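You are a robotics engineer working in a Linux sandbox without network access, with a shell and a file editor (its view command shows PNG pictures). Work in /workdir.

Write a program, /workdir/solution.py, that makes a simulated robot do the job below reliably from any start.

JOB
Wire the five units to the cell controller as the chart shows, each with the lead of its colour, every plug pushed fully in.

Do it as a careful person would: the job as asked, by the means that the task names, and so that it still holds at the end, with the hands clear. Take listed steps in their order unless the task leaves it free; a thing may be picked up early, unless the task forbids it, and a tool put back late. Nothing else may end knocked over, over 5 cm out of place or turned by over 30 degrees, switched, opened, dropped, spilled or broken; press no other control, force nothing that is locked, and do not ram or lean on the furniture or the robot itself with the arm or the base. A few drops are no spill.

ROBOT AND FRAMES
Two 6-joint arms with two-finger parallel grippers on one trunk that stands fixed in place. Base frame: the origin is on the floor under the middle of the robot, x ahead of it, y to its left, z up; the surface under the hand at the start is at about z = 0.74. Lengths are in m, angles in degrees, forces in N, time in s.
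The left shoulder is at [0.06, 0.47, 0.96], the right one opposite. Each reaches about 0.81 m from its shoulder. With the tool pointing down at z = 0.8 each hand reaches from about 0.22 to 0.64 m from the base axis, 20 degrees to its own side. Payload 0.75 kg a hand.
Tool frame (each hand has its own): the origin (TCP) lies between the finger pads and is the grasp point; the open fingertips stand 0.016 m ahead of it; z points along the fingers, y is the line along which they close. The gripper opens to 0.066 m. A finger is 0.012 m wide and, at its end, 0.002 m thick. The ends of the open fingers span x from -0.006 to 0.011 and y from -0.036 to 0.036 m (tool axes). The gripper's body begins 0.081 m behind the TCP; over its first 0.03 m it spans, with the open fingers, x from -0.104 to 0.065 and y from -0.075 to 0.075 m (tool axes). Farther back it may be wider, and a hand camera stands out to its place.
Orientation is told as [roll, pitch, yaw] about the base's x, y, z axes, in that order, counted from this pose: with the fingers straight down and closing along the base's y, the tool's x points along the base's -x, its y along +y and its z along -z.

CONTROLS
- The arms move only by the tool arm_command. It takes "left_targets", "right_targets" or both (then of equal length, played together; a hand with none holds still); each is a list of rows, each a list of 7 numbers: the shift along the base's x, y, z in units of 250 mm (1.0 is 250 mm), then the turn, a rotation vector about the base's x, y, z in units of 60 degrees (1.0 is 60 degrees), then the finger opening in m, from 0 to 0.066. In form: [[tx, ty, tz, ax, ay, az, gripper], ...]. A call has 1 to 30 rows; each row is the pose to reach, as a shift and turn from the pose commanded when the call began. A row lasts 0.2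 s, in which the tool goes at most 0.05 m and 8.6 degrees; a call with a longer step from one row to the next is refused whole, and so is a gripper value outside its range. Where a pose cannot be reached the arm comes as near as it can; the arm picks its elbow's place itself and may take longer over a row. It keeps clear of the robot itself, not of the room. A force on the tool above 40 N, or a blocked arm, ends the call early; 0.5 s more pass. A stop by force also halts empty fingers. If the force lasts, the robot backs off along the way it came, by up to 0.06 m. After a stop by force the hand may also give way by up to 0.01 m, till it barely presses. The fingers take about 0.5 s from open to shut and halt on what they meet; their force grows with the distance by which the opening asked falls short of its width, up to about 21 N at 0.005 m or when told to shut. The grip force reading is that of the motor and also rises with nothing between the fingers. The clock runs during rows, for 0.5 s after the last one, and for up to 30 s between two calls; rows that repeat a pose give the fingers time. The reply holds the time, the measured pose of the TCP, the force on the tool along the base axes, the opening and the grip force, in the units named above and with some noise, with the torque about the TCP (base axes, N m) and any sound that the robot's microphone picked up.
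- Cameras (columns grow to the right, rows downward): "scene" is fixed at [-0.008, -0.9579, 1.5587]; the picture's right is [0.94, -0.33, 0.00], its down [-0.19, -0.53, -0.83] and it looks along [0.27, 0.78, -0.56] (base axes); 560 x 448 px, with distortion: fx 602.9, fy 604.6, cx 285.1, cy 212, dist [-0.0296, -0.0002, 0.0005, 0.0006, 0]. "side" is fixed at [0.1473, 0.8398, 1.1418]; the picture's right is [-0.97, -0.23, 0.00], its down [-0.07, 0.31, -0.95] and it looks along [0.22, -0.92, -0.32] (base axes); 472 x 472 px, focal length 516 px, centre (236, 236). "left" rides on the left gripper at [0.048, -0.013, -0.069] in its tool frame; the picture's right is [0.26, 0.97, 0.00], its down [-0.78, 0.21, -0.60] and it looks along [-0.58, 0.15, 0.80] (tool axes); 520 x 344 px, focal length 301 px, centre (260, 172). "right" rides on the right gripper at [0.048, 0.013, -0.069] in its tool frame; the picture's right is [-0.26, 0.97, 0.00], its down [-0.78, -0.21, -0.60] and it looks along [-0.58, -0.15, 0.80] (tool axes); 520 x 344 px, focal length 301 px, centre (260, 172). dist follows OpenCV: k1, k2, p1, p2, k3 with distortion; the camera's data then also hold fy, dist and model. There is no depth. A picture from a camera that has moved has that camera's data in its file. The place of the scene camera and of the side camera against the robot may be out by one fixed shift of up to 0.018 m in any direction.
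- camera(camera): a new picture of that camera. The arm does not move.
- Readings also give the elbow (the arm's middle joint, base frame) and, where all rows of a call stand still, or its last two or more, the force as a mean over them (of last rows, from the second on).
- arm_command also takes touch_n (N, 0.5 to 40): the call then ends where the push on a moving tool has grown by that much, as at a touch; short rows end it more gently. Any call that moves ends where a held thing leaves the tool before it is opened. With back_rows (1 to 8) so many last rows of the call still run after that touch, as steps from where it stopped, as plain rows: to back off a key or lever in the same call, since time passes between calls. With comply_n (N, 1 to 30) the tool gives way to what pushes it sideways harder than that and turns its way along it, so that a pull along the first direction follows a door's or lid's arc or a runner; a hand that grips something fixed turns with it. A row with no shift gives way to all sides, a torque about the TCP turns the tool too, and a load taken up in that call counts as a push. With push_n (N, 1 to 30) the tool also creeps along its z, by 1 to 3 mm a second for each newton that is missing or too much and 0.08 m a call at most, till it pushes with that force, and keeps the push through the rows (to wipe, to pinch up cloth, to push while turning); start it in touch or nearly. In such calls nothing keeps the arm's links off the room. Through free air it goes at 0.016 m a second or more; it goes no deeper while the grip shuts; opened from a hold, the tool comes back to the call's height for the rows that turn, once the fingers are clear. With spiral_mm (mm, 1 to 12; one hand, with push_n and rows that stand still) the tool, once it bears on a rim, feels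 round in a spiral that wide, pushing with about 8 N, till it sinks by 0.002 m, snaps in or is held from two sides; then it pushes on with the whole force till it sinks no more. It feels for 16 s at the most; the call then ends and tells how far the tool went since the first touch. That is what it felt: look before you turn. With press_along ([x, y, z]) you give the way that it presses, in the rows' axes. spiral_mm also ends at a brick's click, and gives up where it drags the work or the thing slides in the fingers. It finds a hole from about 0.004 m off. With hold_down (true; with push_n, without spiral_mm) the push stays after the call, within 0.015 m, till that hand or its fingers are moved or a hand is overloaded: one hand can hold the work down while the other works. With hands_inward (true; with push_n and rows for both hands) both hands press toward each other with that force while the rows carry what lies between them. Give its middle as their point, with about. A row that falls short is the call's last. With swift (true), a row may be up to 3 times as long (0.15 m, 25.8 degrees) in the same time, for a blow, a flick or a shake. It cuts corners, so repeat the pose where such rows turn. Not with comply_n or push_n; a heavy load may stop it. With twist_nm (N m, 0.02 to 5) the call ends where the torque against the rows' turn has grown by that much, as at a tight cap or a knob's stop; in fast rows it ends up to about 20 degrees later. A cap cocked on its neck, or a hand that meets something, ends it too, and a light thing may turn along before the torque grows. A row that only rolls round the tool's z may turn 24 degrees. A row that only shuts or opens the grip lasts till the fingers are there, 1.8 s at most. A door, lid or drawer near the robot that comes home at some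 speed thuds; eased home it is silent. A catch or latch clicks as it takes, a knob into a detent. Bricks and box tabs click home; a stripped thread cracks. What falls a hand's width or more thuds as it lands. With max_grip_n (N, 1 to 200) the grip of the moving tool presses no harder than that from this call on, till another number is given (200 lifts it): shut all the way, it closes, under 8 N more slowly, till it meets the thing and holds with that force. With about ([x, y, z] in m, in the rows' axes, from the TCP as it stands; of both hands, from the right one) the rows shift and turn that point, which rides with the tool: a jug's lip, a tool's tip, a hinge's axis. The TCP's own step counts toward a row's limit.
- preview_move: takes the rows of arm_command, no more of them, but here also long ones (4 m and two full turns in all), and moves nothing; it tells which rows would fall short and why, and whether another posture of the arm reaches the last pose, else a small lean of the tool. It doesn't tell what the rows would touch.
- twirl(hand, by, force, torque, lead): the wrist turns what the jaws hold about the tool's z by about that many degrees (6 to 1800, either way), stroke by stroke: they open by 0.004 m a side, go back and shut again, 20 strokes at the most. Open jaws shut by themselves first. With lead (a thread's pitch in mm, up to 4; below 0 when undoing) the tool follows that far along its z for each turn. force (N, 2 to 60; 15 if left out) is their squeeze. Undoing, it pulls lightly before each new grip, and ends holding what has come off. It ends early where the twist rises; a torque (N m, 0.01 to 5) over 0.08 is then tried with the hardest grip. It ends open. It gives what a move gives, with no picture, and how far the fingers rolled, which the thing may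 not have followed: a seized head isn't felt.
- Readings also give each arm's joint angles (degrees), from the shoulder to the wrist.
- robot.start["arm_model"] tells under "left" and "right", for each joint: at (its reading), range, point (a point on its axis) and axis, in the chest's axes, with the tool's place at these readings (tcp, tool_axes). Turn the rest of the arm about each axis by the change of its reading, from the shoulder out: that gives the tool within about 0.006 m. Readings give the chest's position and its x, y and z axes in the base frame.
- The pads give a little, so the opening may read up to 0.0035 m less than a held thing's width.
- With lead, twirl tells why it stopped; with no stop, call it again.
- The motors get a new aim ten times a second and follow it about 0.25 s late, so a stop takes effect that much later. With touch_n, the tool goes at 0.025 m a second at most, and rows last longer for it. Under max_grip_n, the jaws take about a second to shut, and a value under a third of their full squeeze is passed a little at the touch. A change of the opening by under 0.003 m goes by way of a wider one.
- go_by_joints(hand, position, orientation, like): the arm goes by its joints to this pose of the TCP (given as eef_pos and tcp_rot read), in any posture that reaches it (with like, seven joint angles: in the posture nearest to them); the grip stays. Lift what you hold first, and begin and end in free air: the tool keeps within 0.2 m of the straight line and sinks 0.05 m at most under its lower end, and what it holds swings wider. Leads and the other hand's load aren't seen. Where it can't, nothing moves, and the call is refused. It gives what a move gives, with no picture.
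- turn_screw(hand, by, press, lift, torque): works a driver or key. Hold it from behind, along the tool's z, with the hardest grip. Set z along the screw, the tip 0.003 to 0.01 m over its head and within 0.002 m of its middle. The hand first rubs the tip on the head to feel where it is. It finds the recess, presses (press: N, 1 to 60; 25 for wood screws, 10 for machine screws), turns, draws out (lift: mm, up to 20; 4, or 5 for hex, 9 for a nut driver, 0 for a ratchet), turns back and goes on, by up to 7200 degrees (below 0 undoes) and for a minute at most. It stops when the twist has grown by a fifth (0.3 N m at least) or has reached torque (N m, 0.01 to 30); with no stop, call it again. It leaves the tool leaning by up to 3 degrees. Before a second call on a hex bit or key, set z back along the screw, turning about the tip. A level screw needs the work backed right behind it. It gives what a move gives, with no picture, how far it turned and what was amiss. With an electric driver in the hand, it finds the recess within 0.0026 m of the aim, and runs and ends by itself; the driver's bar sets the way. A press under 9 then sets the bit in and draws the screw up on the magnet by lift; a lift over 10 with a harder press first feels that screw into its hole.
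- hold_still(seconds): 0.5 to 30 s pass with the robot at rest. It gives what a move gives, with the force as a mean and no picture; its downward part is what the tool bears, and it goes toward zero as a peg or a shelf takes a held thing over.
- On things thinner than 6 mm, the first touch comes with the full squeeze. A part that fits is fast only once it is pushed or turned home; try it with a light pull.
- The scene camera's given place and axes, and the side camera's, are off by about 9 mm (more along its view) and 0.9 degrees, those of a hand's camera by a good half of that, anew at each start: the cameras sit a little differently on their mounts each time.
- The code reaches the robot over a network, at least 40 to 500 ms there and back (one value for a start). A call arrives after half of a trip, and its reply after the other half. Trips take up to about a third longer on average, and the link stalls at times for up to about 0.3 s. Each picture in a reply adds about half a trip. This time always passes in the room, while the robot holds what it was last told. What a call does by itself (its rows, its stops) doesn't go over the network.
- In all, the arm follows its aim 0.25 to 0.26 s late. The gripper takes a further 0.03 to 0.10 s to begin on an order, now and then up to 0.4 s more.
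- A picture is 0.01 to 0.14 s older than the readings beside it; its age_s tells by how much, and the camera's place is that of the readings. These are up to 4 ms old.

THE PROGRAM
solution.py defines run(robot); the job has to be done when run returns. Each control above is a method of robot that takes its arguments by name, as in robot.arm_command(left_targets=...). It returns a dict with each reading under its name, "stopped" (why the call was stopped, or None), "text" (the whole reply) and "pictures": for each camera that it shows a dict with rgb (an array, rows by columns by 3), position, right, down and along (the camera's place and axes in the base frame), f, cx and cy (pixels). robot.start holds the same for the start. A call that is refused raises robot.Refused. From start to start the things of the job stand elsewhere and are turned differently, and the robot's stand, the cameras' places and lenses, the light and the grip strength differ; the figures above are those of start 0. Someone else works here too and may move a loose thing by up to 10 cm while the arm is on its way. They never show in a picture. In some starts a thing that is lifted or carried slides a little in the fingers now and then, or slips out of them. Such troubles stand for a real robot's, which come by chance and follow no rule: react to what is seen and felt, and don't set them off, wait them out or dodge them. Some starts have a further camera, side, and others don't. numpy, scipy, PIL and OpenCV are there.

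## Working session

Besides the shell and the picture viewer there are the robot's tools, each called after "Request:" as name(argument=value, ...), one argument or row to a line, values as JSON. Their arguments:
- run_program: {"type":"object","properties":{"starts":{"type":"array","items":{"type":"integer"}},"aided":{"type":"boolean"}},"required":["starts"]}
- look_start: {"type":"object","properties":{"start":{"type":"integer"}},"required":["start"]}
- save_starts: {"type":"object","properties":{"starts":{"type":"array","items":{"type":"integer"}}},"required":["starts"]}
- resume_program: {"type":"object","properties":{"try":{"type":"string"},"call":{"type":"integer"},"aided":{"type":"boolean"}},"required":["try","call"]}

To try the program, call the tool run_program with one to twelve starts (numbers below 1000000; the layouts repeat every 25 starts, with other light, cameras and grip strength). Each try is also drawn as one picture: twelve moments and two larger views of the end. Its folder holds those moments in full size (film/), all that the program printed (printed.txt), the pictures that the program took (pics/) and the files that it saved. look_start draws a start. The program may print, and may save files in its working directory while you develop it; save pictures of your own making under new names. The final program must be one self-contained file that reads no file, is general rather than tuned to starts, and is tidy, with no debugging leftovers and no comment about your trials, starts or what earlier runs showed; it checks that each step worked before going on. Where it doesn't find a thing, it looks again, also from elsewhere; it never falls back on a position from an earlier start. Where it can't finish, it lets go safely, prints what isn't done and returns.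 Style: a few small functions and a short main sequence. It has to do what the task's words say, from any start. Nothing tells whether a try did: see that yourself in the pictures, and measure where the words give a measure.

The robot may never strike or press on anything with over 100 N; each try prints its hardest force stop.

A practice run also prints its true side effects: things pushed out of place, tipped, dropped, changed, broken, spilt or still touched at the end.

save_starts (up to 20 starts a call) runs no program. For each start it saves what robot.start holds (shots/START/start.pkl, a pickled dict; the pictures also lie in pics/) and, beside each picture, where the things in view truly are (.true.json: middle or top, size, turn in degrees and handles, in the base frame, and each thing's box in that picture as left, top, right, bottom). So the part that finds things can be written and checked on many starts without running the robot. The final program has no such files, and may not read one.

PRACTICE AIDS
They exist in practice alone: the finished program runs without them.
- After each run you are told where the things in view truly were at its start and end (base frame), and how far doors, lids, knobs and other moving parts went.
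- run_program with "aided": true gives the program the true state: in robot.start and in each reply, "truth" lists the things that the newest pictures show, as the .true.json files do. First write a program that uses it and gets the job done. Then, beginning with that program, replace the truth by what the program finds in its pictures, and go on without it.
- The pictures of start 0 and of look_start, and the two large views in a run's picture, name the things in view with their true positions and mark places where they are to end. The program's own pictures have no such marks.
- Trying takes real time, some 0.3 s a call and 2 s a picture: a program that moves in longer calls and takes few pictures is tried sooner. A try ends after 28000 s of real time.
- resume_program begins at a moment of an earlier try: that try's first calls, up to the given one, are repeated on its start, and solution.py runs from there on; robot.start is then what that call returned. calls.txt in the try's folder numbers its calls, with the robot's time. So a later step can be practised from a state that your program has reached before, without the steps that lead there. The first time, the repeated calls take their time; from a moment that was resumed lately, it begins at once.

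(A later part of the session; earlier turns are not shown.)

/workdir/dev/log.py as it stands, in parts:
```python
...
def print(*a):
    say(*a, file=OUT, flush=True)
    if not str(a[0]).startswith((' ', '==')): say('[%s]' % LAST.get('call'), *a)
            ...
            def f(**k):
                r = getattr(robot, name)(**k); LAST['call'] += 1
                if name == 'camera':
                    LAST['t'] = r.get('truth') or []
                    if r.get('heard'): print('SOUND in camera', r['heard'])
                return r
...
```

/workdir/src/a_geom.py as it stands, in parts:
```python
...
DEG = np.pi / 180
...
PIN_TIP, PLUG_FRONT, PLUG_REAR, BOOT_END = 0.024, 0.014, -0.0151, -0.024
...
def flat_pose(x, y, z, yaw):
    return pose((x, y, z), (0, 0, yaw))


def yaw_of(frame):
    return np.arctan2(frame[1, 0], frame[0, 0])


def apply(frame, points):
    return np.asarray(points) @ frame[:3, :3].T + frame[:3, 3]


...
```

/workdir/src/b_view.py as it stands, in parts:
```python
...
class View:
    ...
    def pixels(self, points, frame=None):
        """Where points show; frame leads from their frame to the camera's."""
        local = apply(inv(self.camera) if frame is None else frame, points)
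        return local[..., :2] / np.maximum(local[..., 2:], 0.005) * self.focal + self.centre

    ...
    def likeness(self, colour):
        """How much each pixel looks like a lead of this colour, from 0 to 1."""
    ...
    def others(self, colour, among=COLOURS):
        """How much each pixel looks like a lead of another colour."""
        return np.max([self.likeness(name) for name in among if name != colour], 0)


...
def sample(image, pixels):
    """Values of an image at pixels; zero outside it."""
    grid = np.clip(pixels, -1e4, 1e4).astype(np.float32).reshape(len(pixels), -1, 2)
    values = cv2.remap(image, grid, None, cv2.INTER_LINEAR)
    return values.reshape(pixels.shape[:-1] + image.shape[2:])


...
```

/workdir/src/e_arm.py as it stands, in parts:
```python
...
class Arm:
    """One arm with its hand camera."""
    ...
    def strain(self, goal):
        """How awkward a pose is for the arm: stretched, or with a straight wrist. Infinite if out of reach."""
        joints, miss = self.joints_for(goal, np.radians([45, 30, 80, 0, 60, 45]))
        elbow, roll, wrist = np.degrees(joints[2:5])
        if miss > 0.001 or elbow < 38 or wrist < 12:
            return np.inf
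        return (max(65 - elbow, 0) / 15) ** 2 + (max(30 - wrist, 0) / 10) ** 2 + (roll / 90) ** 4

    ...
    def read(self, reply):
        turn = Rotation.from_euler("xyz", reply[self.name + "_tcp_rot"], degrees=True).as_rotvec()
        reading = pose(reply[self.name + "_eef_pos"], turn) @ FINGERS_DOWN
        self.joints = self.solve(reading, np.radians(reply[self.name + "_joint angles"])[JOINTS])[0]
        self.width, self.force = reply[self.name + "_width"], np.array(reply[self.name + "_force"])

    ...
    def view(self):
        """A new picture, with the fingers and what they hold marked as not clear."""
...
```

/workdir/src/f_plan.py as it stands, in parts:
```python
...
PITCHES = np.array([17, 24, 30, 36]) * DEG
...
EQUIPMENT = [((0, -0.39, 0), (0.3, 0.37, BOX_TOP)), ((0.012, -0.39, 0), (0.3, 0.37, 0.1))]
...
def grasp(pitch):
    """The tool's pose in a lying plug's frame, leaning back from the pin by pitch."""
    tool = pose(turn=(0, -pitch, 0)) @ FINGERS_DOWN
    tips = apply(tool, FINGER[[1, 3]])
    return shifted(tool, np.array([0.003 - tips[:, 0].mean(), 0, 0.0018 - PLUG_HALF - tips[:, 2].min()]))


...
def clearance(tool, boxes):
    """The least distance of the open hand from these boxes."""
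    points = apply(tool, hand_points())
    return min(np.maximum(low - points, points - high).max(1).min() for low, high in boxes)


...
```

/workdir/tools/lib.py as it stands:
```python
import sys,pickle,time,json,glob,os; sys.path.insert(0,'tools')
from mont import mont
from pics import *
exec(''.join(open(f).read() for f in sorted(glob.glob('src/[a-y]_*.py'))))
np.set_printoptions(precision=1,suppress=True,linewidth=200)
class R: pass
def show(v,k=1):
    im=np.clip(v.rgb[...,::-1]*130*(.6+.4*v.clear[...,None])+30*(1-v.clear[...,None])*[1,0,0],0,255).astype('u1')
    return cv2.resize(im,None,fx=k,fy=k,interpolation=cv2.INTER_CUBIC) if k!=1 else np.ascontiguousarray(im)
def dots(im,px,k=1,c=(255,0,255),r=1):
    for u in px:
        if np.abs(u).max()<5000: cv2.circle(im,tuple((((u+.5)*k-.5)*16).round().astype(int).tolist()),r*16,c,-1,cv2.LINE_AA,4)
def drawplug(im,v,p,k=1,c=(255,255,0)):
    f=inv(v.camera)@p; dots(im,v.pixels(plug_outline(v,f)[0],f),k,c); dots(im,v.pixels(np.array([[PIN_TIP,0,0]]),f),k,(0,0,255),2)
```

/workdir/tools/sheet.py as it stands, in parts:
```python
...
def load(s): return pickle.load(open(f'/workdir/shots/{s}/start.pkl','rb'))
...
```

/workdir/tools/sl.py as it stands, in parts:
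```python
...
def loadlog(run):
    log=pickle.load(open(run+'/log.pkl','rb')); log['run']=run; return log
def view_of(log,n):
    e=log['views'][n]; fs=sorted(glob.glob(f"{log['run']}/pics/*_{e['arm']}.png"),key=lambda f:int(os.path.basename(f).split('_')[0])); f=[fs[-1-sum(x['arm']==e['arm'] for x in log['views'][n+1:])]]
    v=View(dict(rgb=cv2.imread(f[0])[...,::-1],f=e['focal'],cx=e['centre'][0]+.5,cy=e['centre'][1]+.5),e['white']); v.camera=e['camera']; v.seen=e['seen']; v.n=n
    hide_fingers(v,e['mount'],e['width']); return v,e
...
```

View /workdir/view/a.png

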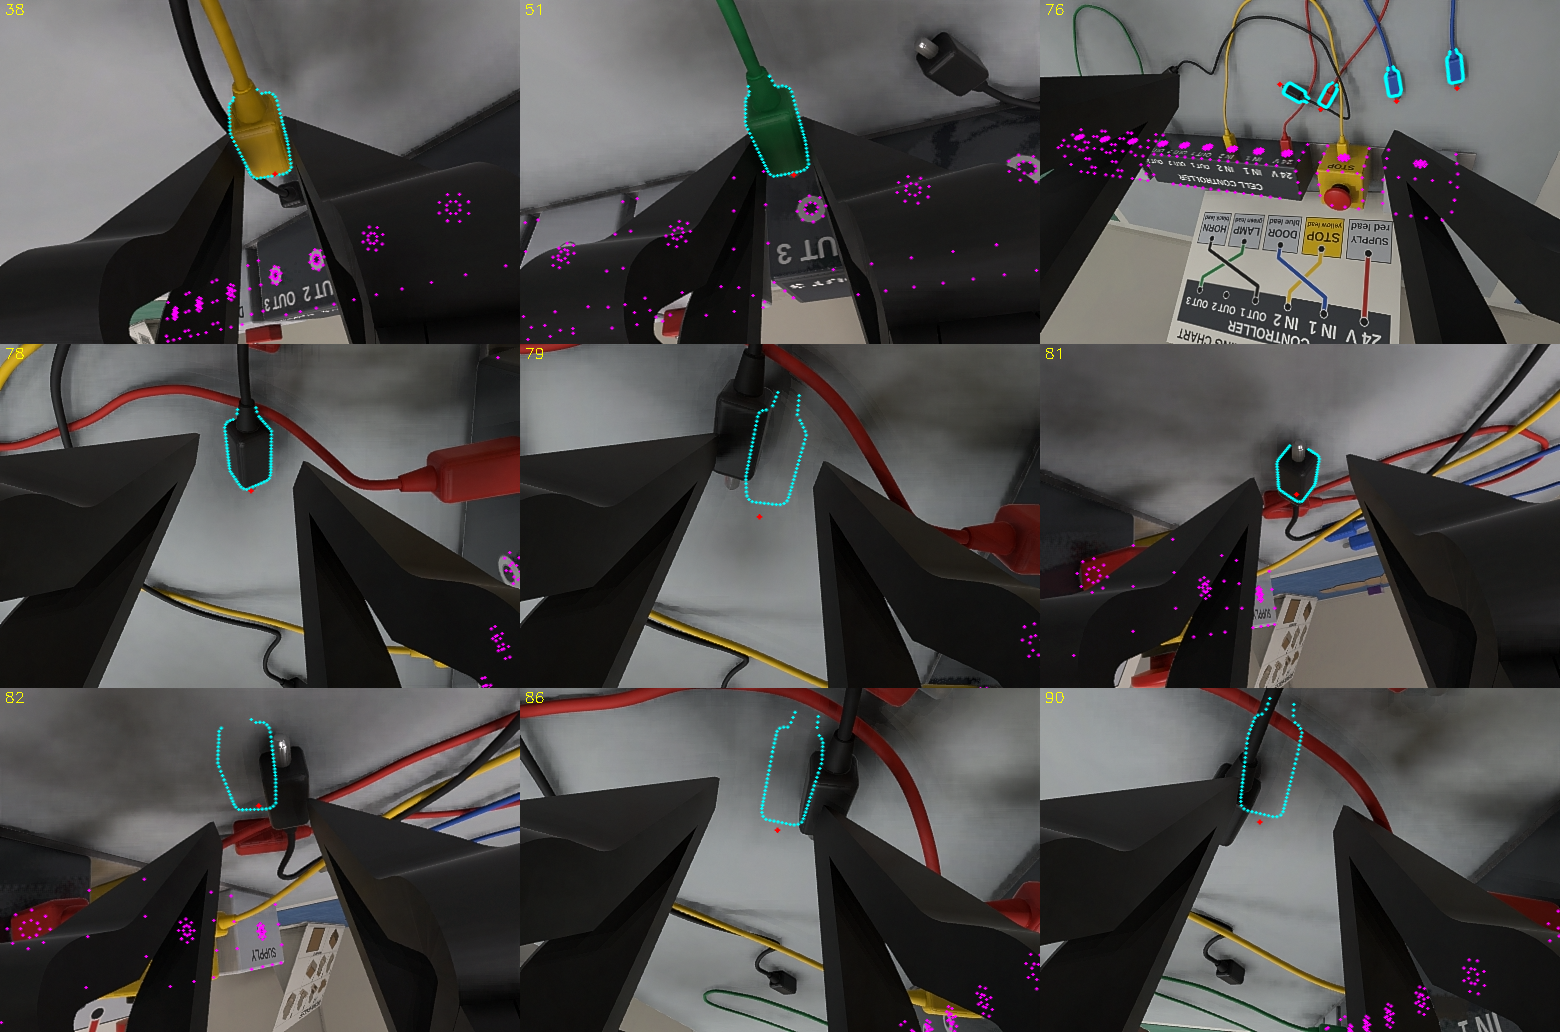

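```bash
cd /workdir; cat > /tmp/x.py <<'E'
exec(open('tools/sl.py').read().split("if __name__")[0])
def trace(view, colour, plug, count):
    image = view.likeness(colour) + 0.4 * view.others(colour)
    point, heading, frames = apply(plug, (BOOT_END, 0, -0.005)), yaw_of(plug), []
    for _ in range(count):
        turns = heading + np.radians(np.arange(-40, 41, 5))
        ways = -np.c_[np.cos(turns), np.sin(turns), 0 * turns]
        scores = sample(image, view.pixels(point + ways[:, None] * np.arange(0.004, 0.017, 0.002)[:, None])).mean(1)
        best = (scores - 0.3 * (turns - heading) ** 2).argmax()
        if scores[best] < 0.3: break
        point, heading = point + 0.006 * ways[best], turns[best]
        frames.append(flat_pose(*point, heading))
    return frames
log=loadlog('runs/016_start110')
ims=[]
for n in range(5,27):
    v,e=view_of(log,n); im=show(v); ok=0
    for c,p,*_ in e['plugs']:
        fr=trace(v,c,p,90)
        if len(fr)>60:
            o=[q for cc,q,*_ in e['plugs'] if cc==c and q is not p]
            d=[norm(f[:2,3]-apply(o[0],(BOOT_END,0,0))[:2]) for f in fr] if o else [9]
            if min(d)<.006: print(n,c,(np.argmin(d)+1)*6)
r=R(); r.start=pickle.load(open('shots/0/start.pkl','rb'))
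arms=[Arm(r,n,[]) for n in ('left','right')]
LAY=pickle.load(open('view/lay.pkl','rb'))
rooms=sorted((max(clearance(p@grasp(pt),EQUIPMENT) for pt in PITCHES),s,c) for s in range(25) for c,p in LAY[s][1]); print([(round(a*1000,1),s,c) for a,s,c in rooms[:12]])
for bx in (.495,.545):
  for a in arms[:1]:
    a.state[:2]=(bx,0)
    for y in (-.1,0,.1,.25,.4,.5):
        out=[]
        for pt in (0,24,45,60):
            out.append(max([z for z in np.arange(.1,.6,.01) if a.strain(flat_pose(-.16,y,z,0)@grasp(pt*DEG))<9] or [0]))
        print(bx,y,np.array(out)*100)
E
python /tmp/x.py
```

```text
13 red 456
13 red 456
13 black 456
13 black 456
[(np.float64(8.6), 20, 'red'), (np.float64(9.0), 5, 'green'), (np.float64(11.5), 3, 'black'), (np.float64(12.2), 18, 'black'), (np.float64(13.0), 8, 'black'), (np.float64(13.2), 24, 'green'), (np.float64(13.8), 1, 'yellow'), (np.float64(14.4), 0, 'yellow'), (np.float64(15.0), 22, 'green'), (np.float64(15.7), 6, 'green'), (np.float64(15.8), 18, 'blue'), (np.float64(16.3), 18, 'red')]
0.495 -0.1 [ 0.  0. 14. 22.]
0.495 0 [22. 32. 39. 45.]
0.495 0.1 [37. 44. 50. 55.]
0.495 0.25 [47. 53. 59. 59.]
0.495 0.4 [48. 57. 59. 59.]
0.495 0.5 [48. 58. 59. 59.]
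0.545 -0.1 [ 0.  0.  0. 15.]
0.545 0 [13. 28. 37. 43.]
0.545 0.1 [32. 41. 48. 54.]
0.545 0.25 [44. 51. 58. 59.]
0.545 0.4 [47. 55. 59. 59.]
0.545 0.5 [47. 56. 59. 59.]
```

```bash
cd /workdir; ls; wc -l src/*.py dev/*.py; cat tools/build.sh; cat src/a_geom.py src/b_view.py
```

```text
__pycache__
dev
old
pics
runs
shots
solution.py
src
start0
tools
view
  116 src/a_geom.py
  272 src/b_view.py
  128 src/c_plug.py
   62 src/d_chart.py
  176 src/e_arm.py
  158 src/f_plan.py
  467 src/g_job.py
   12 dev/collect.py
    5 dev/fix.py
  103 dev/log.py
   62 dev/t1.py
 1561 total
#!/bin/bash
# usage: build.sh [extra files]
cd /workdir; cat src/[a-y]_*.py "$@" > solution.py; python -m py_compile solution.py && wc -l solution.py
"""Wire five units to the cell controller as the chart shows.

All places are in the bench frame: its origin lies on the table under the middle
of the controller's front face, x points into that face, y to the left and z up.
Each arm learns where it stands in that frame from its own hand camera.
"""
from contextlib import suppress
from itertools import permutations

import cv2
import numpy as np
from numpy.linalg import inv, norm
from scipy.ndimage import gaussian_filter1d
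from scipy.spatial.transform import Rotation

MM = 0.001
DEG = np.pi / 180

# The equipment: middle and half width of each box, and the sockets from left to right.
UNITS = {"SUPPLY": 0.320, "STOP": 0.215, "DOOR": -0.200, "LAMP": -0.275, "HORN": -0.350}
PORTS = {"24 V": 0.125, "IN 1": 0.075, "IN 2": 0.025,
         "OUT 1": -0.025, "OUT 2": -0.075, "OUT 3": -0.125}
SOCKETS = {**UNITS, **PORTS}
BOXES = [(0.320, 0.0446), (0.215, 0.0323), (0.0, 0.1493),
         (-0.200, 0.0323), (-0.275, 0.0323), (-0.350, 0.0323)]
BOX_FOOT, BOX_TOP, BOX_FRONT, BOX_BACK = 0.0054, 0.0731, 0.0012, 0.0698
SOCKET_HEIGHT, HOLE_RADIUS, RING_RADIUS = 0.0417, 0.0033, 0.0074

# A plug, in its own frame: x points along the pin.
PLUG_HALF, PLUG_ROUNDING = 0.0075, 0.0033
PIN_TIP, PLUG_FRONT, PLUG_REAR, BOOT_END = 0.024, 0.014, -0.0151, -0.024
PIN_LENGTH = PIN_TIP - PLUG_FRONT
# The sheen on its rim makes a black plug look this much smaller.
BLACK_SIZE = np.diag([0.985, 0.97, 0.97, 1])

# A finger's outline from the hand camera, in the tool frame and from its pad outward.
FINGER = np.array([[17.9, 21.2, -30], [8.4, 1.85, 16], [7.5, 0, 16],
                   [-1.3, -0.1, 15.8], [-21.9, 5.6, -40]]) * MM

COLOURS = {"red": (1, -0.8, -0.2), "yellow": (0.3, 0.7, -1), "green": (-0.9, 1, -0.1),
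           "blue": (-0.2, -0.8, 1), "black": (-1 / 3, -1 / 3, -1 / 3)}
HUES = {"red": 0, "yellow": 45, "green": 140, "blue": 220}


class Trouble(Exception):
    """A step did not work."""


# A fit to a picture that shows nothing of its model ends in one of the other errors.
FAULTS = (Trouble, ValueError, IndexError, cv2.error)


# ---------------------------------------------------------------- geometry

def pose(place=(0, 0, 0), turn=(0, 0, 0)):
    """The 4 x 4 pose with this place and this rotation vector."""
    matrix = np.eye(4)
    matrix[:3, :3] = cv2.Rodrigues(np.array(turn, float))[0]
    matrix[:3, 3] = place
    return matrix


def flat_pose(x, y, z, yaw):
    return pose((x, y, z), (0, 0, yaw))


def yaw_of(frame):
    return np.arctan2(frame[1, 0], frame[0, 0])


def apply(frame, points):
    return np.asarray(points) @ frame[:3, :3].T + frame[:3, 3]


def gap(goal, start):
    """Shift and rotation vector that lead from one pose to another."""
    turn = Rotation.from_matrix(goal[:3, :3] @ start[:3, :3].T).as_rotvec()
    return np.r_[goal[:3, 3] - start[:3, 3], turn]


def shifted(frame, step):
    """The pose moved by a shift and turned about its own origin, along the outer axes."""
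    moved = pose(frame[:3, 3] + step[:3], step[3:] if len(step) > 3 else (0, 0, 0))
    moved[:3, :3] = moved[:3, :3] @ frame[:3, :3]
    return moved


def circle(x, radius, count=16):
    angles = np.linspace(0, 2 * np.pi, count, endpoint=False)
    return np.c_[np.full(count, x), radius * np.cos(angles), radius * np.sin(angles)]


def line_marks(start, end, count):
    """Points along a line, each with the line's direction."""
    start, end = np.array(start), np.array(end)
    points = start + np.linspace(0.1, 0.9, count)[:, None] * (end - start)
    return np.c_[points, np.tile((end - start) / norm(end - start), (count, 1))]


def block(xs, ys, zs):
    return np.stack(np.meshgrid(xs, ys, zs, indexing="ij"), -1).reshape(-1, 3)


def plug_parts():
    """Points on the rounded body and on the boot of a plug."""
    ball = np.vstack([circle(np.sin(a), np.cos(a), 12) for a in np.linspace(-1.5, 1.5, 9) + 0.02])
    core = np.where(ball > 0, (PLUG_FRONT, PLUG_HALF, PLUG_HALF), (PLUG_REAR, -PLUG_HALF, -PLUG_HALF))
    body = core + PLUG_ROUNDING * (ball - np.where(ball > 0, 1, -1))
    return body, np.vstack([circle(PLUG_REAR, 0.0044), circle(BOOT_END, 0.0029)])


PLUG_PARTS = plug_parts()
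LYING_DOUBT = (0.002, 0.002, 0.0005, DEG, DEG, 3 * DEG)
TILTED_DOUBT = (0.002, 0.002, 0.0012, 8 * DEG, 5 * DEG, 4 * DEG)
HELD_DOUBT = (0.0015, 0.0007, 0.0015, 1.5 * DEG, 3 * DEG, 1.5 * DEG)
SEATED_DOUBT = (0.005, 0.0005, 0.0005, 10 * DEG, 2 * DEG, 2 * DEG)


# ---------------------------------------------------------------- pictures

class View:
    """A hand camera's picture, with the camera's pose in the bench frame."""

    def __init__(self, picture, white):
        self.rgb = (picture["rgb"] / white).astype(np.float32)
        self.hue, saturation, self.bright = cv2.split(
            cv2.cvtColor(cv2.GaussianBlur(self.rgb, (0, 0), 0.8), cv2.COLOR_RGB2HSV))
        self.tint = saturation * self.bright / (self.bright + 0.1)
        self.focal = picture["f"]
        self.centre = np.array([picture["cx"], picture["cy"]]) - 0.5
        self.clear = np.ones(self.rgb.shape[:2], np.float32)
        self.camera = np.eye(4)
        self.seen = []

    def pixels(self, points, frame=None):
        """Where points show; frame leads from their frame to the camera's."""
        local = apply(inv(self.camera) if frame is None else frame, points)
        return local[..., :2] / np.maximum(local[..., 2:], 0.005) * self.focal + self.centre

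    def matrix(self):
        """The 3 x 4 matrix that projects points of the bench frame."""
        return np.c_[np.diag([self.focal, self.focal, 1])[:, :2], np.r_[self.centre, 1]] @ inv(self.camera)[:3]

    def normals(self, marks, frame):
        points, along = marks[:, :3], marks[:, 3:]
        step = self.pixels(points + 1e-4 * along, frame) - self.pixels(points, frame)
        return step[:, ::-1] * (1, -1) / (norm(step, axis=1)[:, None] + 1e-9)

    def tone(self, colour):
        """An image that is high on a lead of this colour, evened out for shade."""
        return self.rgb @ np.float32(COLOURS[colour]) / (cv2.blur(self.bright, (31, 31)) + 0.15)

    def likeness(self, colour):
        """How much each pixel looks like a lead of this colour, from 0 to 1."""
        size = int(0.04 * self.focal / max(self.camera[2, 3], 0.09))
        if colour == "black":
            around = cv2.morphologyEx(self.bright, cv2.MORPH_CLOSE, np.ones((size, size), np.uint8))
            return ramp(self.bright / (around + 0.02), 0.72, 0.52) * ramp(self.tint, 0.3, 0.2)
        chroma = self.tint * (self.bright + 0.1) * (abs((self.hue - HUES[colour] + 180) % 360 - 180) < 26)
        peak = cv2.dilate(chroma, np.ones((size // 4, size // 4), np.uint8))
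        return ramp(chroma / (peak + 0.01), 0.3, 0.55) * ramp(self.tint, 0.12, 0.22)

    def others(self, colour, among=COLOURS):
        """How much each pixel looks like a lead of another colour."""
        return np.max([self.likeness(name) for name in among if name != colour], 0)


def camera_pose(picture):
    axes = np.transpose([picture[key] for key in ("right", "down", "along")])
    return pose(picture["position"], Rotation.from_matrix(axes).as_rotvec())


def ramp(values, low, high):
    return np.clip((values - low) / (high - low), 0, 1)


def sample(image, pixels):
    """Values of an image at pixels; zero outside it."""
    grid = np.clip(pixels, -1e4, 1e4).astype(np.float32).reshape(len(pixels), -1, 2)
    values = cv2.remap(image, grid, None, cv2.INTER_LINEAR)
    return values.reshape(pixels.shape[:-1] + image.shape[2:])


def paint(image, pixels, value, margin=0):
    """Fill the convex hull of these pixels."""
    hull = cv2.convexHull(np.round(np.clip(pixels, -3000, 3000) * 8).astype(np.int32))
    cv2.fillConvexPoly(image, hull, value, shift=3)
    if margin:
        cv2.polylines(image, [hull], True, value, 2 * margin, shift=3)


def edge_offsets(view, image, pixels, normals, reach, falling):
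    """Distance along each normal to the strongest edge, and how far to trust it."""
    steps = np.arange(-reach - 1.5, reach + 1.6, 0.5)
    line = pixels[:, None] + normals[:, None] * steps[:, None]
    slope = gaussian_filter1d(sample(image, line), 1.5, axis=1, order=1)
    strength = -slope if falling else norm(slope, axis=2)
    strength = strength * (sample(view.clear, line) > 0.99)
    before, top, after = strength[:, :-2], strength[:, 1:-1], strength[:, 2:]
    peaks = top * (top >= before) * (top >= after) * (np.minimum(before, after) > 0)
    best = (peaks * (1 - 0.4 * (steps[1:-1] / (reach + 0.5)) ** 2)).argmax(1)
    before, top, after = (values[np.arange(len(best)), best] for values in (before, peaks, after))
    offsets = steps[best + 1] + 0.25 * (before - after) / np.minimum(before - 2 * top + after, -1e-6)
    return np.where(top > 0, offsets, 0), ramp(top, 0.008, 0.028)


def refine(view, frame_of, state, prior, cover, matches):
    """Robust least squares: move the state till model points lie on what was matched to them.

    matches holds the points, and for each a direction in the picture, the matched
    distance along it, a weight and the miss (pixels) beyond which it counts little.
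    """
    points, normals, distances, weights, scale = matches

    def misses(x):
        return (view.pixels(points, frame_of(x)) * normals).sum(1) - distances

    miss, stiffness = misses(state), inv(cover)
    slopes = np.array([misses(state + 1e-6 * d) - miss for d in np.eye(len(state))]).T / 1e-6
    step = np.zeros(len(state))
    for widen in (4, 2, 1, 1):
        trust = weights / (1 + ((miss + slopes @ step) / (scale * widen)) ** 2) ** 2
        known = stiffness + slopes.T @ (slopes * trust[:, None])
        step = -np.linalg.solve(known, slopes.T @ (trust * miss) + stiffness @ (state - prior))
    return state + step, inv(known), trust


def fit_edges(view, image, outline, frame_of, state, prior, cover, reaches):
    """Fit a model's outline to a picture's edges; gives state, covariance and each point's fit."""
    for reach in reaches:
        frame = frame_of(state)
        points, normals, weights = outline(frame)
        pixels = view.pixels(points, frame)
        offsets, found = edge_offsets(view, image, pixels, normals, reach, image.ndim == 2)
        distances = (pixels * normals).sum(1) + offsets
        matches = (points, normals, distances, weights * found, 0.4 + reach / 3)
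        state, left, trust = refine(view, frame_of, state, prior, cover, matches)
    return state, left, np.sqrt(trust / weights)[sample(view.clear, pixels) > 0.99]


def best_guess(score, state, spread, rounds=5, count=300):
    """Random search around a state, narrowing in on the highest score."""
    random = np.random.default_rng(0)
    state, spread = np.array(state, float), np.array(spread, float)
    for _ in range(rounds):
        tries = np.vstack([state, state + spread * random.uniform(-1, 1, (count, len(state)))])
        scores = [score(x) for x in tries]
        state, spread = tries[np.argmax(scores)], spread / 2
    return state, max(scores)


def contrast(view, image, points, outward, frame, step):
    """How much higher the image is just inside an outline than just outside it."""
    sides = view.pixels(points, frame) + step * outward * np.array([-1, 1])[:, None, None]
    inside, outside = sample(image, sides)
    return (np.clip(inside - outside, -0.5, 0.5) * sample(view.clear, sides).min(0)).mean()


# ---------------------------------------------------------------- fingers

def finger_points(opening):
    return [(FINGER + (0, opening / 2, 0)) * (1, side, 1) for side in (1, -1)]


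def fit_mount(view, mount, opening):
    """Correct the camera's pose on the hand by the outline of the open fingers."""
    marks = []
    for points, order in zip(finger_points(opening), (-1, 1)):
        for index, count in ((0, 16), (2, 6), (3, 16)):
            marks.append(line_marks(*points[index:index + 2][::order], count))
    marks = np.vstack(marks)
    dark = -np.log(view.rgb.mean(2) + 0.15)
    blurred = cv2.GaussianBlur(dark, (0, 0), 2.5)
    outward = view.normals(marks, inv(mount))

    def frame_of(x):
        return inv(shifted(mount, x))

    shift = best_guess(lambda x: contrast(view, blurred, marks[:, :3], outward, frame_of(x), 5),
                       np.zeros(3), [0.016] * 3, count=1000)[0]
    state, _, fit = fit_edges(
        view, -view.rgb.mean(2), lambda frame: (marks[:, :3], view.normals(marks, frame), 1.0), frame_of,
        np.r_[shift, 0, 0, 0], np.zeros(6), np.diag([0.008] * 3 + [0.3 * DEG] * 3) ** 2, (6, 4, 2, 2))
    return shifted(mount, state), fit.mean()


def hide_fingers(view, mount, opening):
    for points, side in zip(finger_points(opening), (1, -1)):
        root = np.array([[0.024, 0.010, -0.045], [0.03, 0.05, -0.045], [-0.03, 0.008, -0.06], [-0.03, 0.05, -0.06]])
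        root = (root + (0, opening / 2, 0)) * (1, side, 1)
        paint(view.clear, view.pixels(points, inv(mount)), 0, 2)
        paint(view.clear, view.pixels(np.vstack([points[[0, 4]], root]), inv(mount)), 0, 2)


# ---------------------------------------------------------------- equipment

def socket_place(name):
    return np.array([0, SOCKETS[name], SOCKET_HEIGHT])


def equipment_marks(sockets, eye):
    """Points on the rings of these sockets and on the boxes' edges, with weights."""
    marks, weights = [], []
    for name in sockets:
        for x, radius in ((-0.0003, HOLE_RADIUS), (0, RING_RADIUS)):
            ring = circle(x, radius)
            marks.append(np.c_[ring + socket_place(name), np.cross((1, 0, 0), ring) / radius])
            plain = radius == HOLE_RADIUS or name in PORTS or name == "STOP"
            weights += [1.0 if plain else 0.2] * len(ring)
    for middle, half in BOXES:
        left, right, count = middle + half, middle - half, int(half / 0.005)
        lines = [((x, left, BOX_TOP), (x, right, BOX_TOP), count) for x in (BOX_FRONT, BOX_BACK)]
        lines += [((BOX_FRONT, y, BOX_FOOT), (BOX_FRONT, y, BOX_TOP), 6) for y in (left, right)]
        lines += [((BOX_FRONT, y, BOX_TOP), (BOX_BACK, y, BOX_TOP), 6) for y in (left, right)]
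        marks += [line_marks(*line) for line in lines]
    marks = np.vstack(marks)
    weights = np.r_[weights, np.full(len(marks) - len(weights), 0.3)]
    shown = (marks[:, 0] < 0.005) | (eye[2] > BOX_TOP + 0.03)
    return marks[shown], weights[shown]


def find_socket(view, name, reach):
    """The pixel of a socket's middle, looked for within reach (m) of its expected place."""
    cell, half = 0.0005, 14
    steps = np.arange(-half - int(reach / cell), half + int(reach / cell) + 1) * cell
    pixels = view.pixels(socket_place(name) + block([0], steps, steps)).reshape(len(steps), -1, 2)
    radius = np.hypot(*np.mgrid[-half:half + 1, -half:half + 1]) * cell
    disc = np.float32(radius < 0.0068)
    pattern = np.float32(np.clip((radius - HOLE_RADIUS) / 0.0012 + 0.5, 0, 1))
    pattern = (pattern - pattern[disc > 0].mean()) * disc
    patch = sample(view.rgb.min(2), pixels)
    total, squares, clear = (cv2.matchTemplate(image, disc, cv2.TM_CCORR) for image in
                             (patch, patch ** 2, sample(view.clear, pixels)))
    spread = np.sqrt(np.maximum(squares - total ** 2 / disc.sum(), 0.05 ** 2 * disc.sum()))
    match = cv2.matchTemplate(patch, pattern, cv2.TM_CCORR) / spread / norm(pattern)
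    match *= clear > 0.93 * disc.sum()
    row, column = np.unravel_index(match.argmax(), match.shape)
    return pixels[row + half, column + half] if match.max() > 0.82 else None


def guess_bench(view):
    """Rough x, y and yaw of the equipment in the frame of the view's camera pose."""
    dark, yellow = ramp(view.bright, 0.62, 0.42) * ramp(view.tint, 0.3, 0.2), view.likeness("yellow")
    maps = np.dstack([dark, yellow, 1 - np.maximum(dark, yellow)]) - 0.5
    maps = cv2.GaussianBlur(maps * view.clear[..., None], (0, 0), 2)
    ys = np.arange(-0.38, 0.37, 0.01)
    top = block([0.01, 0.03, 0.055], ys, [BOX_TOP])
    points = np.vstack([top, block([0], ys, [0.015, 0.028]), block([-0.012, 0.13], ys, [0])])
    kind = np.where(abs(points[:, 1]) < 0.15, 0, np.where(abs(points[:, 1] - UNITS["STOP"]) < 0.033, 1, 2))
    kind[points[:, 2] == 0] = 2
    wanted = np.eye(3)[kind] * (1, 3, 0.5)

    def score(x):
        return (sample(maps, view.pixels(apply(flat_pose(x[0], x[1], 0, x[2]), points))) * wanted).sum()

    return best_guess(score, np.zeros(3), (0.09, 0.16, 7 * DEG), count=1500)[0]


def fit_equipment(view, camera_of, state, cover, sockets):
    """Update an arm's calibration by the sockets and boxes in its picture."""
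    def frame_of(x):
        return inv(camera_of(x))

    prior, view.camera = state, camera_of(state)
    tries = np.random.default_rng(0).multivariate_normal(state, cover, 30)
    frames = [view.camera @ frame_of(x) for x in tries]
    found, sure = {}, []
    for name in sockets:
        place = socket_place(name)
        doubt = np.std([apply(frame, place) for frame in frames], 0).max()
        pixel = find_socket(view, name, np.clip(4 * doubt, 0.008, 0.02))
        if pixel is not None:
            found[name] = pixel
        elif doubt < 0.0012:
            sure.append(name)
    view.seen = list(found)
    if found:
        points = np.repeat([socket_place(name) for name in found], 2, 0)
        matches = (points, np.tile(np.eye(2), (len(found), 1)), np.ravel(list(found.values())), 1.0, 8)
        for _ in range(3):
            state = refine(view, frame_of, state, prior, cover, matches)[0]
    if found or sure or view.camera[2, 3] > 0.2:
        marks, weights = equipment_marks(view.seen + sure, view.camera[:3, 3])
        state, cover, _ = fit_edges(
            view, view.rgb, lambda frame: (marks[:, :3], view.normals(marks, frame), weights),
            frame_of, state, prior, cover, (4, 3, 2, 2))
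    view.camera = camera_of(state)
    return state, cover
```

```bash
cd /workdir; cat src/c_plug.py src/d_chart.py
```

```text
# ---------------------------------------------------------------- plugs

def plug_outline(view, frame):
    """Points on a plug's outline as the camera sees it, their outward normals and weights."""
    hulls = [cv2.convexHull(np.float32(view.pixels(part, frame)), returnPoints=False)[:, 0] for part in PLUG_PARTS]
    points, normals = [], []
    for index, part in enumerate(PLUG_PARTS):
        corners = part[np.r_[hulls[index], hulls[index][0]]]
        pixels = view.pixels(corners, frame)
        lengths = np.r_[0, np.cumsum(norm(np.diff(pixels, axis=0), axis=1))]
        other = np.float32(view.pixels(PLUG_PARTS[1 - index][hulls[1 - index]], frame))
        for length in np.linspace(0, lengths[-1], (64, 24)[index], endpoint=False):
            k = np.searchsorted(lengths, length, "right") - 1
            share = (length - lengths[k]) / (lengths[k + 1] - lengths[k])
            along = (pixels[k + 1] - pixels[k]) / (lengths[k + 1] - lengths[k])
            point = corners[k] + share * (corners[k + 1] - corners[k])
            covered = cv2.pointPolygonTest(other, tuple(map(float, view.pixels(point, frame))), True) > -1
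            if not covered and point[0] > BOOT_END + 0.001:
                points.append(point)
                normals.append((along[1], -along[0]))
    points = np.array(points)
    return points, np.array(normals), np.where(points[:, 0] < PLUG_REAR, 0.5, 1.0)


def hide_plug(view, plug):
    for part in PLUG_PARTS:
        paint(view.clear, view.pixels(apply(plug, part)), 0, 3)


def fit_plug(view, colour, guess, doubt):
    """A plug's pose from its outline near a guess, and the share of the outline that fits.

    doubt tells how far the guess may be off, along and about the plug's own axes.
    """
    size = BLACK_SIZE if colour == "black" else np.eye(4)

    def frame_of(x):
        return inv(view.camera) @ guess @ pose(x[:3], x[3:]) @ size

    state, _, fit = fit_edges(
        view, view.tone(colour), lambda frame: plug_outline(view, frame), frame_of,
        np.zeros(6), np.zeros(6), np.diag(np.square(doubt)), (4, 3, 2, 2))
    return guess @ pose(state[:3], state[3:]), fit.sum() / max(len(fit), 30)


def track_plug(view, colour, guess, doubt, spread):
    """As fit_plug, but it also searches within spread, in case the plug has moved."""
    frame = inv(view.camera) @ guess
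    points, outward, _ = plug_outline(view, frame)
    step = np.clip(0.0012 * view.focal / norm(frame[:3, 3]), 2, 4)
    image = cv2.GaussianBlur(view.tone(colour), (0, 0), step / 2)
    x = best_guess(lambda x: contrast(view, image, points, outward, frame @ pose(x[:3], x[3:]), step),
                   np.zeros(6), spread, count=250)[0]
    near, far = (fit_plug(view, colour, start, doubt) for start in (guess, guess @ pose(x[:3], x[3:])))
    return far if far[1] > near[1] + 0.06 else near


def track_lying(view, colour, guess, reach):
    """As track_plug, for a plug on the table: it may stand on an edge, and other leads may cross it."""
    view.clear *= cv2.dilate(view.others(colour, HUES), np.ones((3, 3))) < 0.5
    spread = (reach, reach, 0, 0, 0, 20 * reach)
    best = track_plug(view, colour, levelled(guess), LYING_DOUBT, spread)
    for roll in np.radians([15, -15, 35, -35]) if best[1] < 0.75 else []:
        tilted = levelled(guess) @ pose((0, 0, PLUG_HALF * (abs(np.sin(roll)) + np.cos(roll) - 1)), (roll, 0, 0))
        plug, fit = fit_plug(view, colour, track_plug(view, colour, tilted, LYING_DOUBT, spread)[0], TILTED_DOUBT)
        best = max(best, (plug, fit - 0.05), key=lambda item: item[1])
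    return best


def lead_across(view, colour, plug):
    """Whether another lead shows on top of a plug."""
    top = view.pixels(apply(plug, block(np.linspace(-0.012, 0.011, 12), np.linspace(-0.005, 0.005, 8), [PLUG_HALF])))
    return (sample(view.others(colour), top) * sample(view.clear, top)).mean() > 0.1


def lying_plugs(view, colour):
    """The plugs of a colour that lie on the table in this view, as (pose, score), best first."""
    signs, eye = (2 * view.likeness(colour) - 1) * view.clear, view.camera[:3, 3]
    xs, ys = np.arange(-0.42, 0.05, MM), np.arange(-0.58, 0.58, MM)
    ground = view.matrix() @ np.array([[0, MM, xs[0]], [MM, 0, ys[0]], [0, 0, PLUG_HALF], [0, 0, 1]])
    plan = cv2.warpPerspective(signs, ground, (len(ys), len(xs)), flags=cv2.WARP_INVERSE_MAP | cv2.INTER_LINEAR)
    plan[eye[0] + (xs - eye[0]) * eye[2] / (eye[2] - PLUG_HALF) > -0.003] = 0
    blobs = cv2.blur(plan, (11, 11)) - 0.7 * np.maximum(cv2.blur(plan, (61, 61)) + 0.3, 0)
    blobs[-50:] = blobs[:50] = blobs[:, -50:] = blobs[:, :50] = -1
    plugs = []
    for _ in range(4):
        row, column = np.unravel_index(blobs.argmax(), blobs.shape)
        if blobs[row, column] < 0.45:
            break
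        patch = plan[row - 50:row + 51, column - 50:column + 51]
        plug, score = match_plug(view, patch, np.array([xs[row], ys[column], PLUG_HALF]))
        cv2.circle(blobs, (int(column), int(row)), 14, -1, -1)
        whole = sample(view.clear, view.pixels(apply(plug, block([-0.03, -0.015, 0, 0.018], [-0.01, 0, 0.01], [0]))))
        if score > 0.45 and whole.mean() > 0.8 and all(norm(gap(plug, other)[:3]) > 0.013 for other, _ in plugs):
            plug, fit = fit_plug(view, colour, plug, (0.004, 0.004, 0.0005, DEG, DEG, 8 * DEG))
            plugs.append((levelled(plug), min(score, fit - 0.08)))
    return sorted((item for item in plugs if item[1] > 0.45), key=lambda item: -item[1])


def levelled(plug):
    return flat_pose(*plug[:2, 3], PLUG_HALF, yaw_of(plug))


def match_plug(view, patch, middle):
    """The best pose of a plug in a patch of a plan view of the table, and its score."""
    eye, best = view.camera[:3, 3], (None, -np.inf)
    lead = np.vstack([circle(BOOT_END, 0.002), circle(BOOT_END - 0.008, 0.002)])
    for yaw in np.arange(0, 360, 7.5) * DEG:
        shape = np.zeros((71, 71), np.float32)
        for part in (*PLUG_PARTS, lead):
            rays = apply(flat_pose(*middle, yaw), part) - eye
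            flat = eye + rays * (middle[2] - eye[2]) / rays[:, 2:] - middle
            paint(shape, flat[:, 1::-1] / MM + 35, 1)
        rim = cv2.dilate(shape, np.ones((9, 9))) - shape
        scores = cv2.matchTemplate(patch, (shape - 0.3 * rim) / (shape + 0.3 * rim).sum(), cv2.TM_CCORR)
        if scores.max() > best[1]:
            row, column = np.unravel_index(scores.argmax(), scores.shape)
            best = flat_pose(*middle + np.array([row - 15, column - 15, 0]) * MM, yaw), scores.max()
    return best


def lead_points(view, colour):
    """Points on the table, in front of the equipment, that have a lead's colour."""
    points = block(np.arange(-0.35, -0.01, 0.003), np.arange(-0.45, 0.45, 0.003), [0.003])
    pixels = view.pixels(points).reshape(-1, 300, 2)
    return points[sample(view.likeness(colour) * view.clear, pixels).ravel() > 0.4]


# ---------------------------------------------------------------- chart

# The sheet leans back; on it, y runs to the left of its middle and z up from its lower edge.
CHART_LEAN = 25 * DEG
BAND_HALF, BAND_FOOT, BAND_TOP = 0.193, 0.188, 0.258
UNIT_COLUMNS = dict(zip(UNITS, np.linspace(0.158, -0.158, len(UNITS))))
PORT_COLUMNS = dict(zip(PORTS, np.linspace(0.157, -0.157, len(PORTS))))
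LINE_HEIGHTS = (0.121, 0.128, 0.178, 0.182)


def find_chart(view):
    """The sheet's pose, by its dark band and its yellow field."""
    def sheet_at(x):
        return flat_pose(x[0], x[1], 0, x[2]) @ pose(turn=(0, CHART_LEAN, 0))

    dark, yellow = ramp(view.bright, 0.75, 0.5) * ramp(view.tint, 0.3, 0.2), view.likeness("yellow")
    maps = np.dstack([dark, yellow, 1 - np.maximum(dark, yellow)]) - 0.5
    maps = cv2.GaussianBlur(maps * view.clear[..., None], (0, 0), 2)
    points = block([0], np.linspace(-0.203, 0.203, 30), [0.065, 0.09, 0.108, 0.135, 0.178, 0.195, 0.21, 0.25, 0.265])
    band = (abs(points[:, 1]) < BAND_HALF) & (points[:, 2] > BAND_FOOT) & (points[:, 2] < BAND_TOP)
    field = (abs(points[:, 1] - UNIT_COLUMNS["STOP"]) < 0.035) & (points[:, 2] < 0.115)
    wanted = np.c_[band, 3 * field, ~band & ~field]
    guess = sheet_at(best_guess(lambda x: (sample(maps, view.pixels(apply(sheet_at(x), points))) * wanted).sum(),
                                (0.125, 0, 0), (0.09, 0.28, 16 * DEG), count=2000)[0])
    corners = block([0], [BAND_HALF, -BAND_HALF], [BAND_FOOT, BAND_TOP])[[0, 1, 3, 2, 0]]
    marks = np.vstack([line_marks(*corners[k:k + 2], count) for k, count in enumerate((12, 24, 12, 24))])
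    state = fit_edges(
        view, -view.bright, lambda frame: (marks[:, :3], view.normals(marks, frame), 1.0),
        lambda x: inv(view.camera) @ guess @ pose(x[:3], x[3:]), np.zeros(6), np.zeros(6),
        np.diag([0.01, 0.01, 0.006, 2 * DEG, 2 * DEG, 4 * DEG]) ** 2, (6, 4, 2, 2))[0]
    return guess @ pose(state[:3], state[3:])


def drawn_line(view, sheet, unit, port):
    """How plainly the chart joins a unit to a port, and the colour along that way against the paper's."""
    heights = np.linspace(LINE_HEIGHTS[0], LINE_HEIGHTS[-1], 40)
    ys = np.interp(heights, LINE_HEIGHTS, np.repeat([UNIT_COLUMNS[unit], PORT_COLUMNS[port]], 2))
    around = block([0], *[np.linspace(-0.003, 0.003, 3)] * 2)
    pixels = view.pixels(apply(sheet, np.c_[0 * ys, ys, heights][:, None] + around))
    paper = sample(view.rgb, view.pixels(apply(sheet, block([0], np.linspace(-0.18, 0.18, 20), heights[::4]))))
    ink = sample(view.rgb, pixels) / np.percentile(paper, 70, axis=0)
    strength = (1 - ink.min(2)) * (sample(view.clear, pixels) > 0.99)
    return np.percentile(strength.max(1), 15), np.median(ink[np.arange(len(ink)), strength.argmax(1)], 0)


def colour_name(ink):
    hue, saturation, _ = cv2.cvtColor(np.float32([[ink]]), cv2.COLOR_RGB2HSV)[0, 0]
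    return "black" if saturation < 0.22 else min(HUES, key=lambda name: abs((hue - HUES[name] + 180) % 360 - 180))


def chart_wiring(view, sheet):
    """The colour of the lead for each socket that the chart uses; None unless all lines are plain."""
    wiring = {}
    for unit in UNITS:
        lines = {port: drawn_line(view, sheet, unit, port) for port in PORTS}
        port, second = sorted(lines, key=lambda name: -lines[name][0])[:2]
        if lines[port][0] < 0.15 + max(lines[second][0], 0.1):
            return None
        wiring[unit] = wiring[port] = colour_name(lines[port][1])
    return wiring if sorted(wiring.values()) == sorted(2 * list(COLOURS)) else None
```

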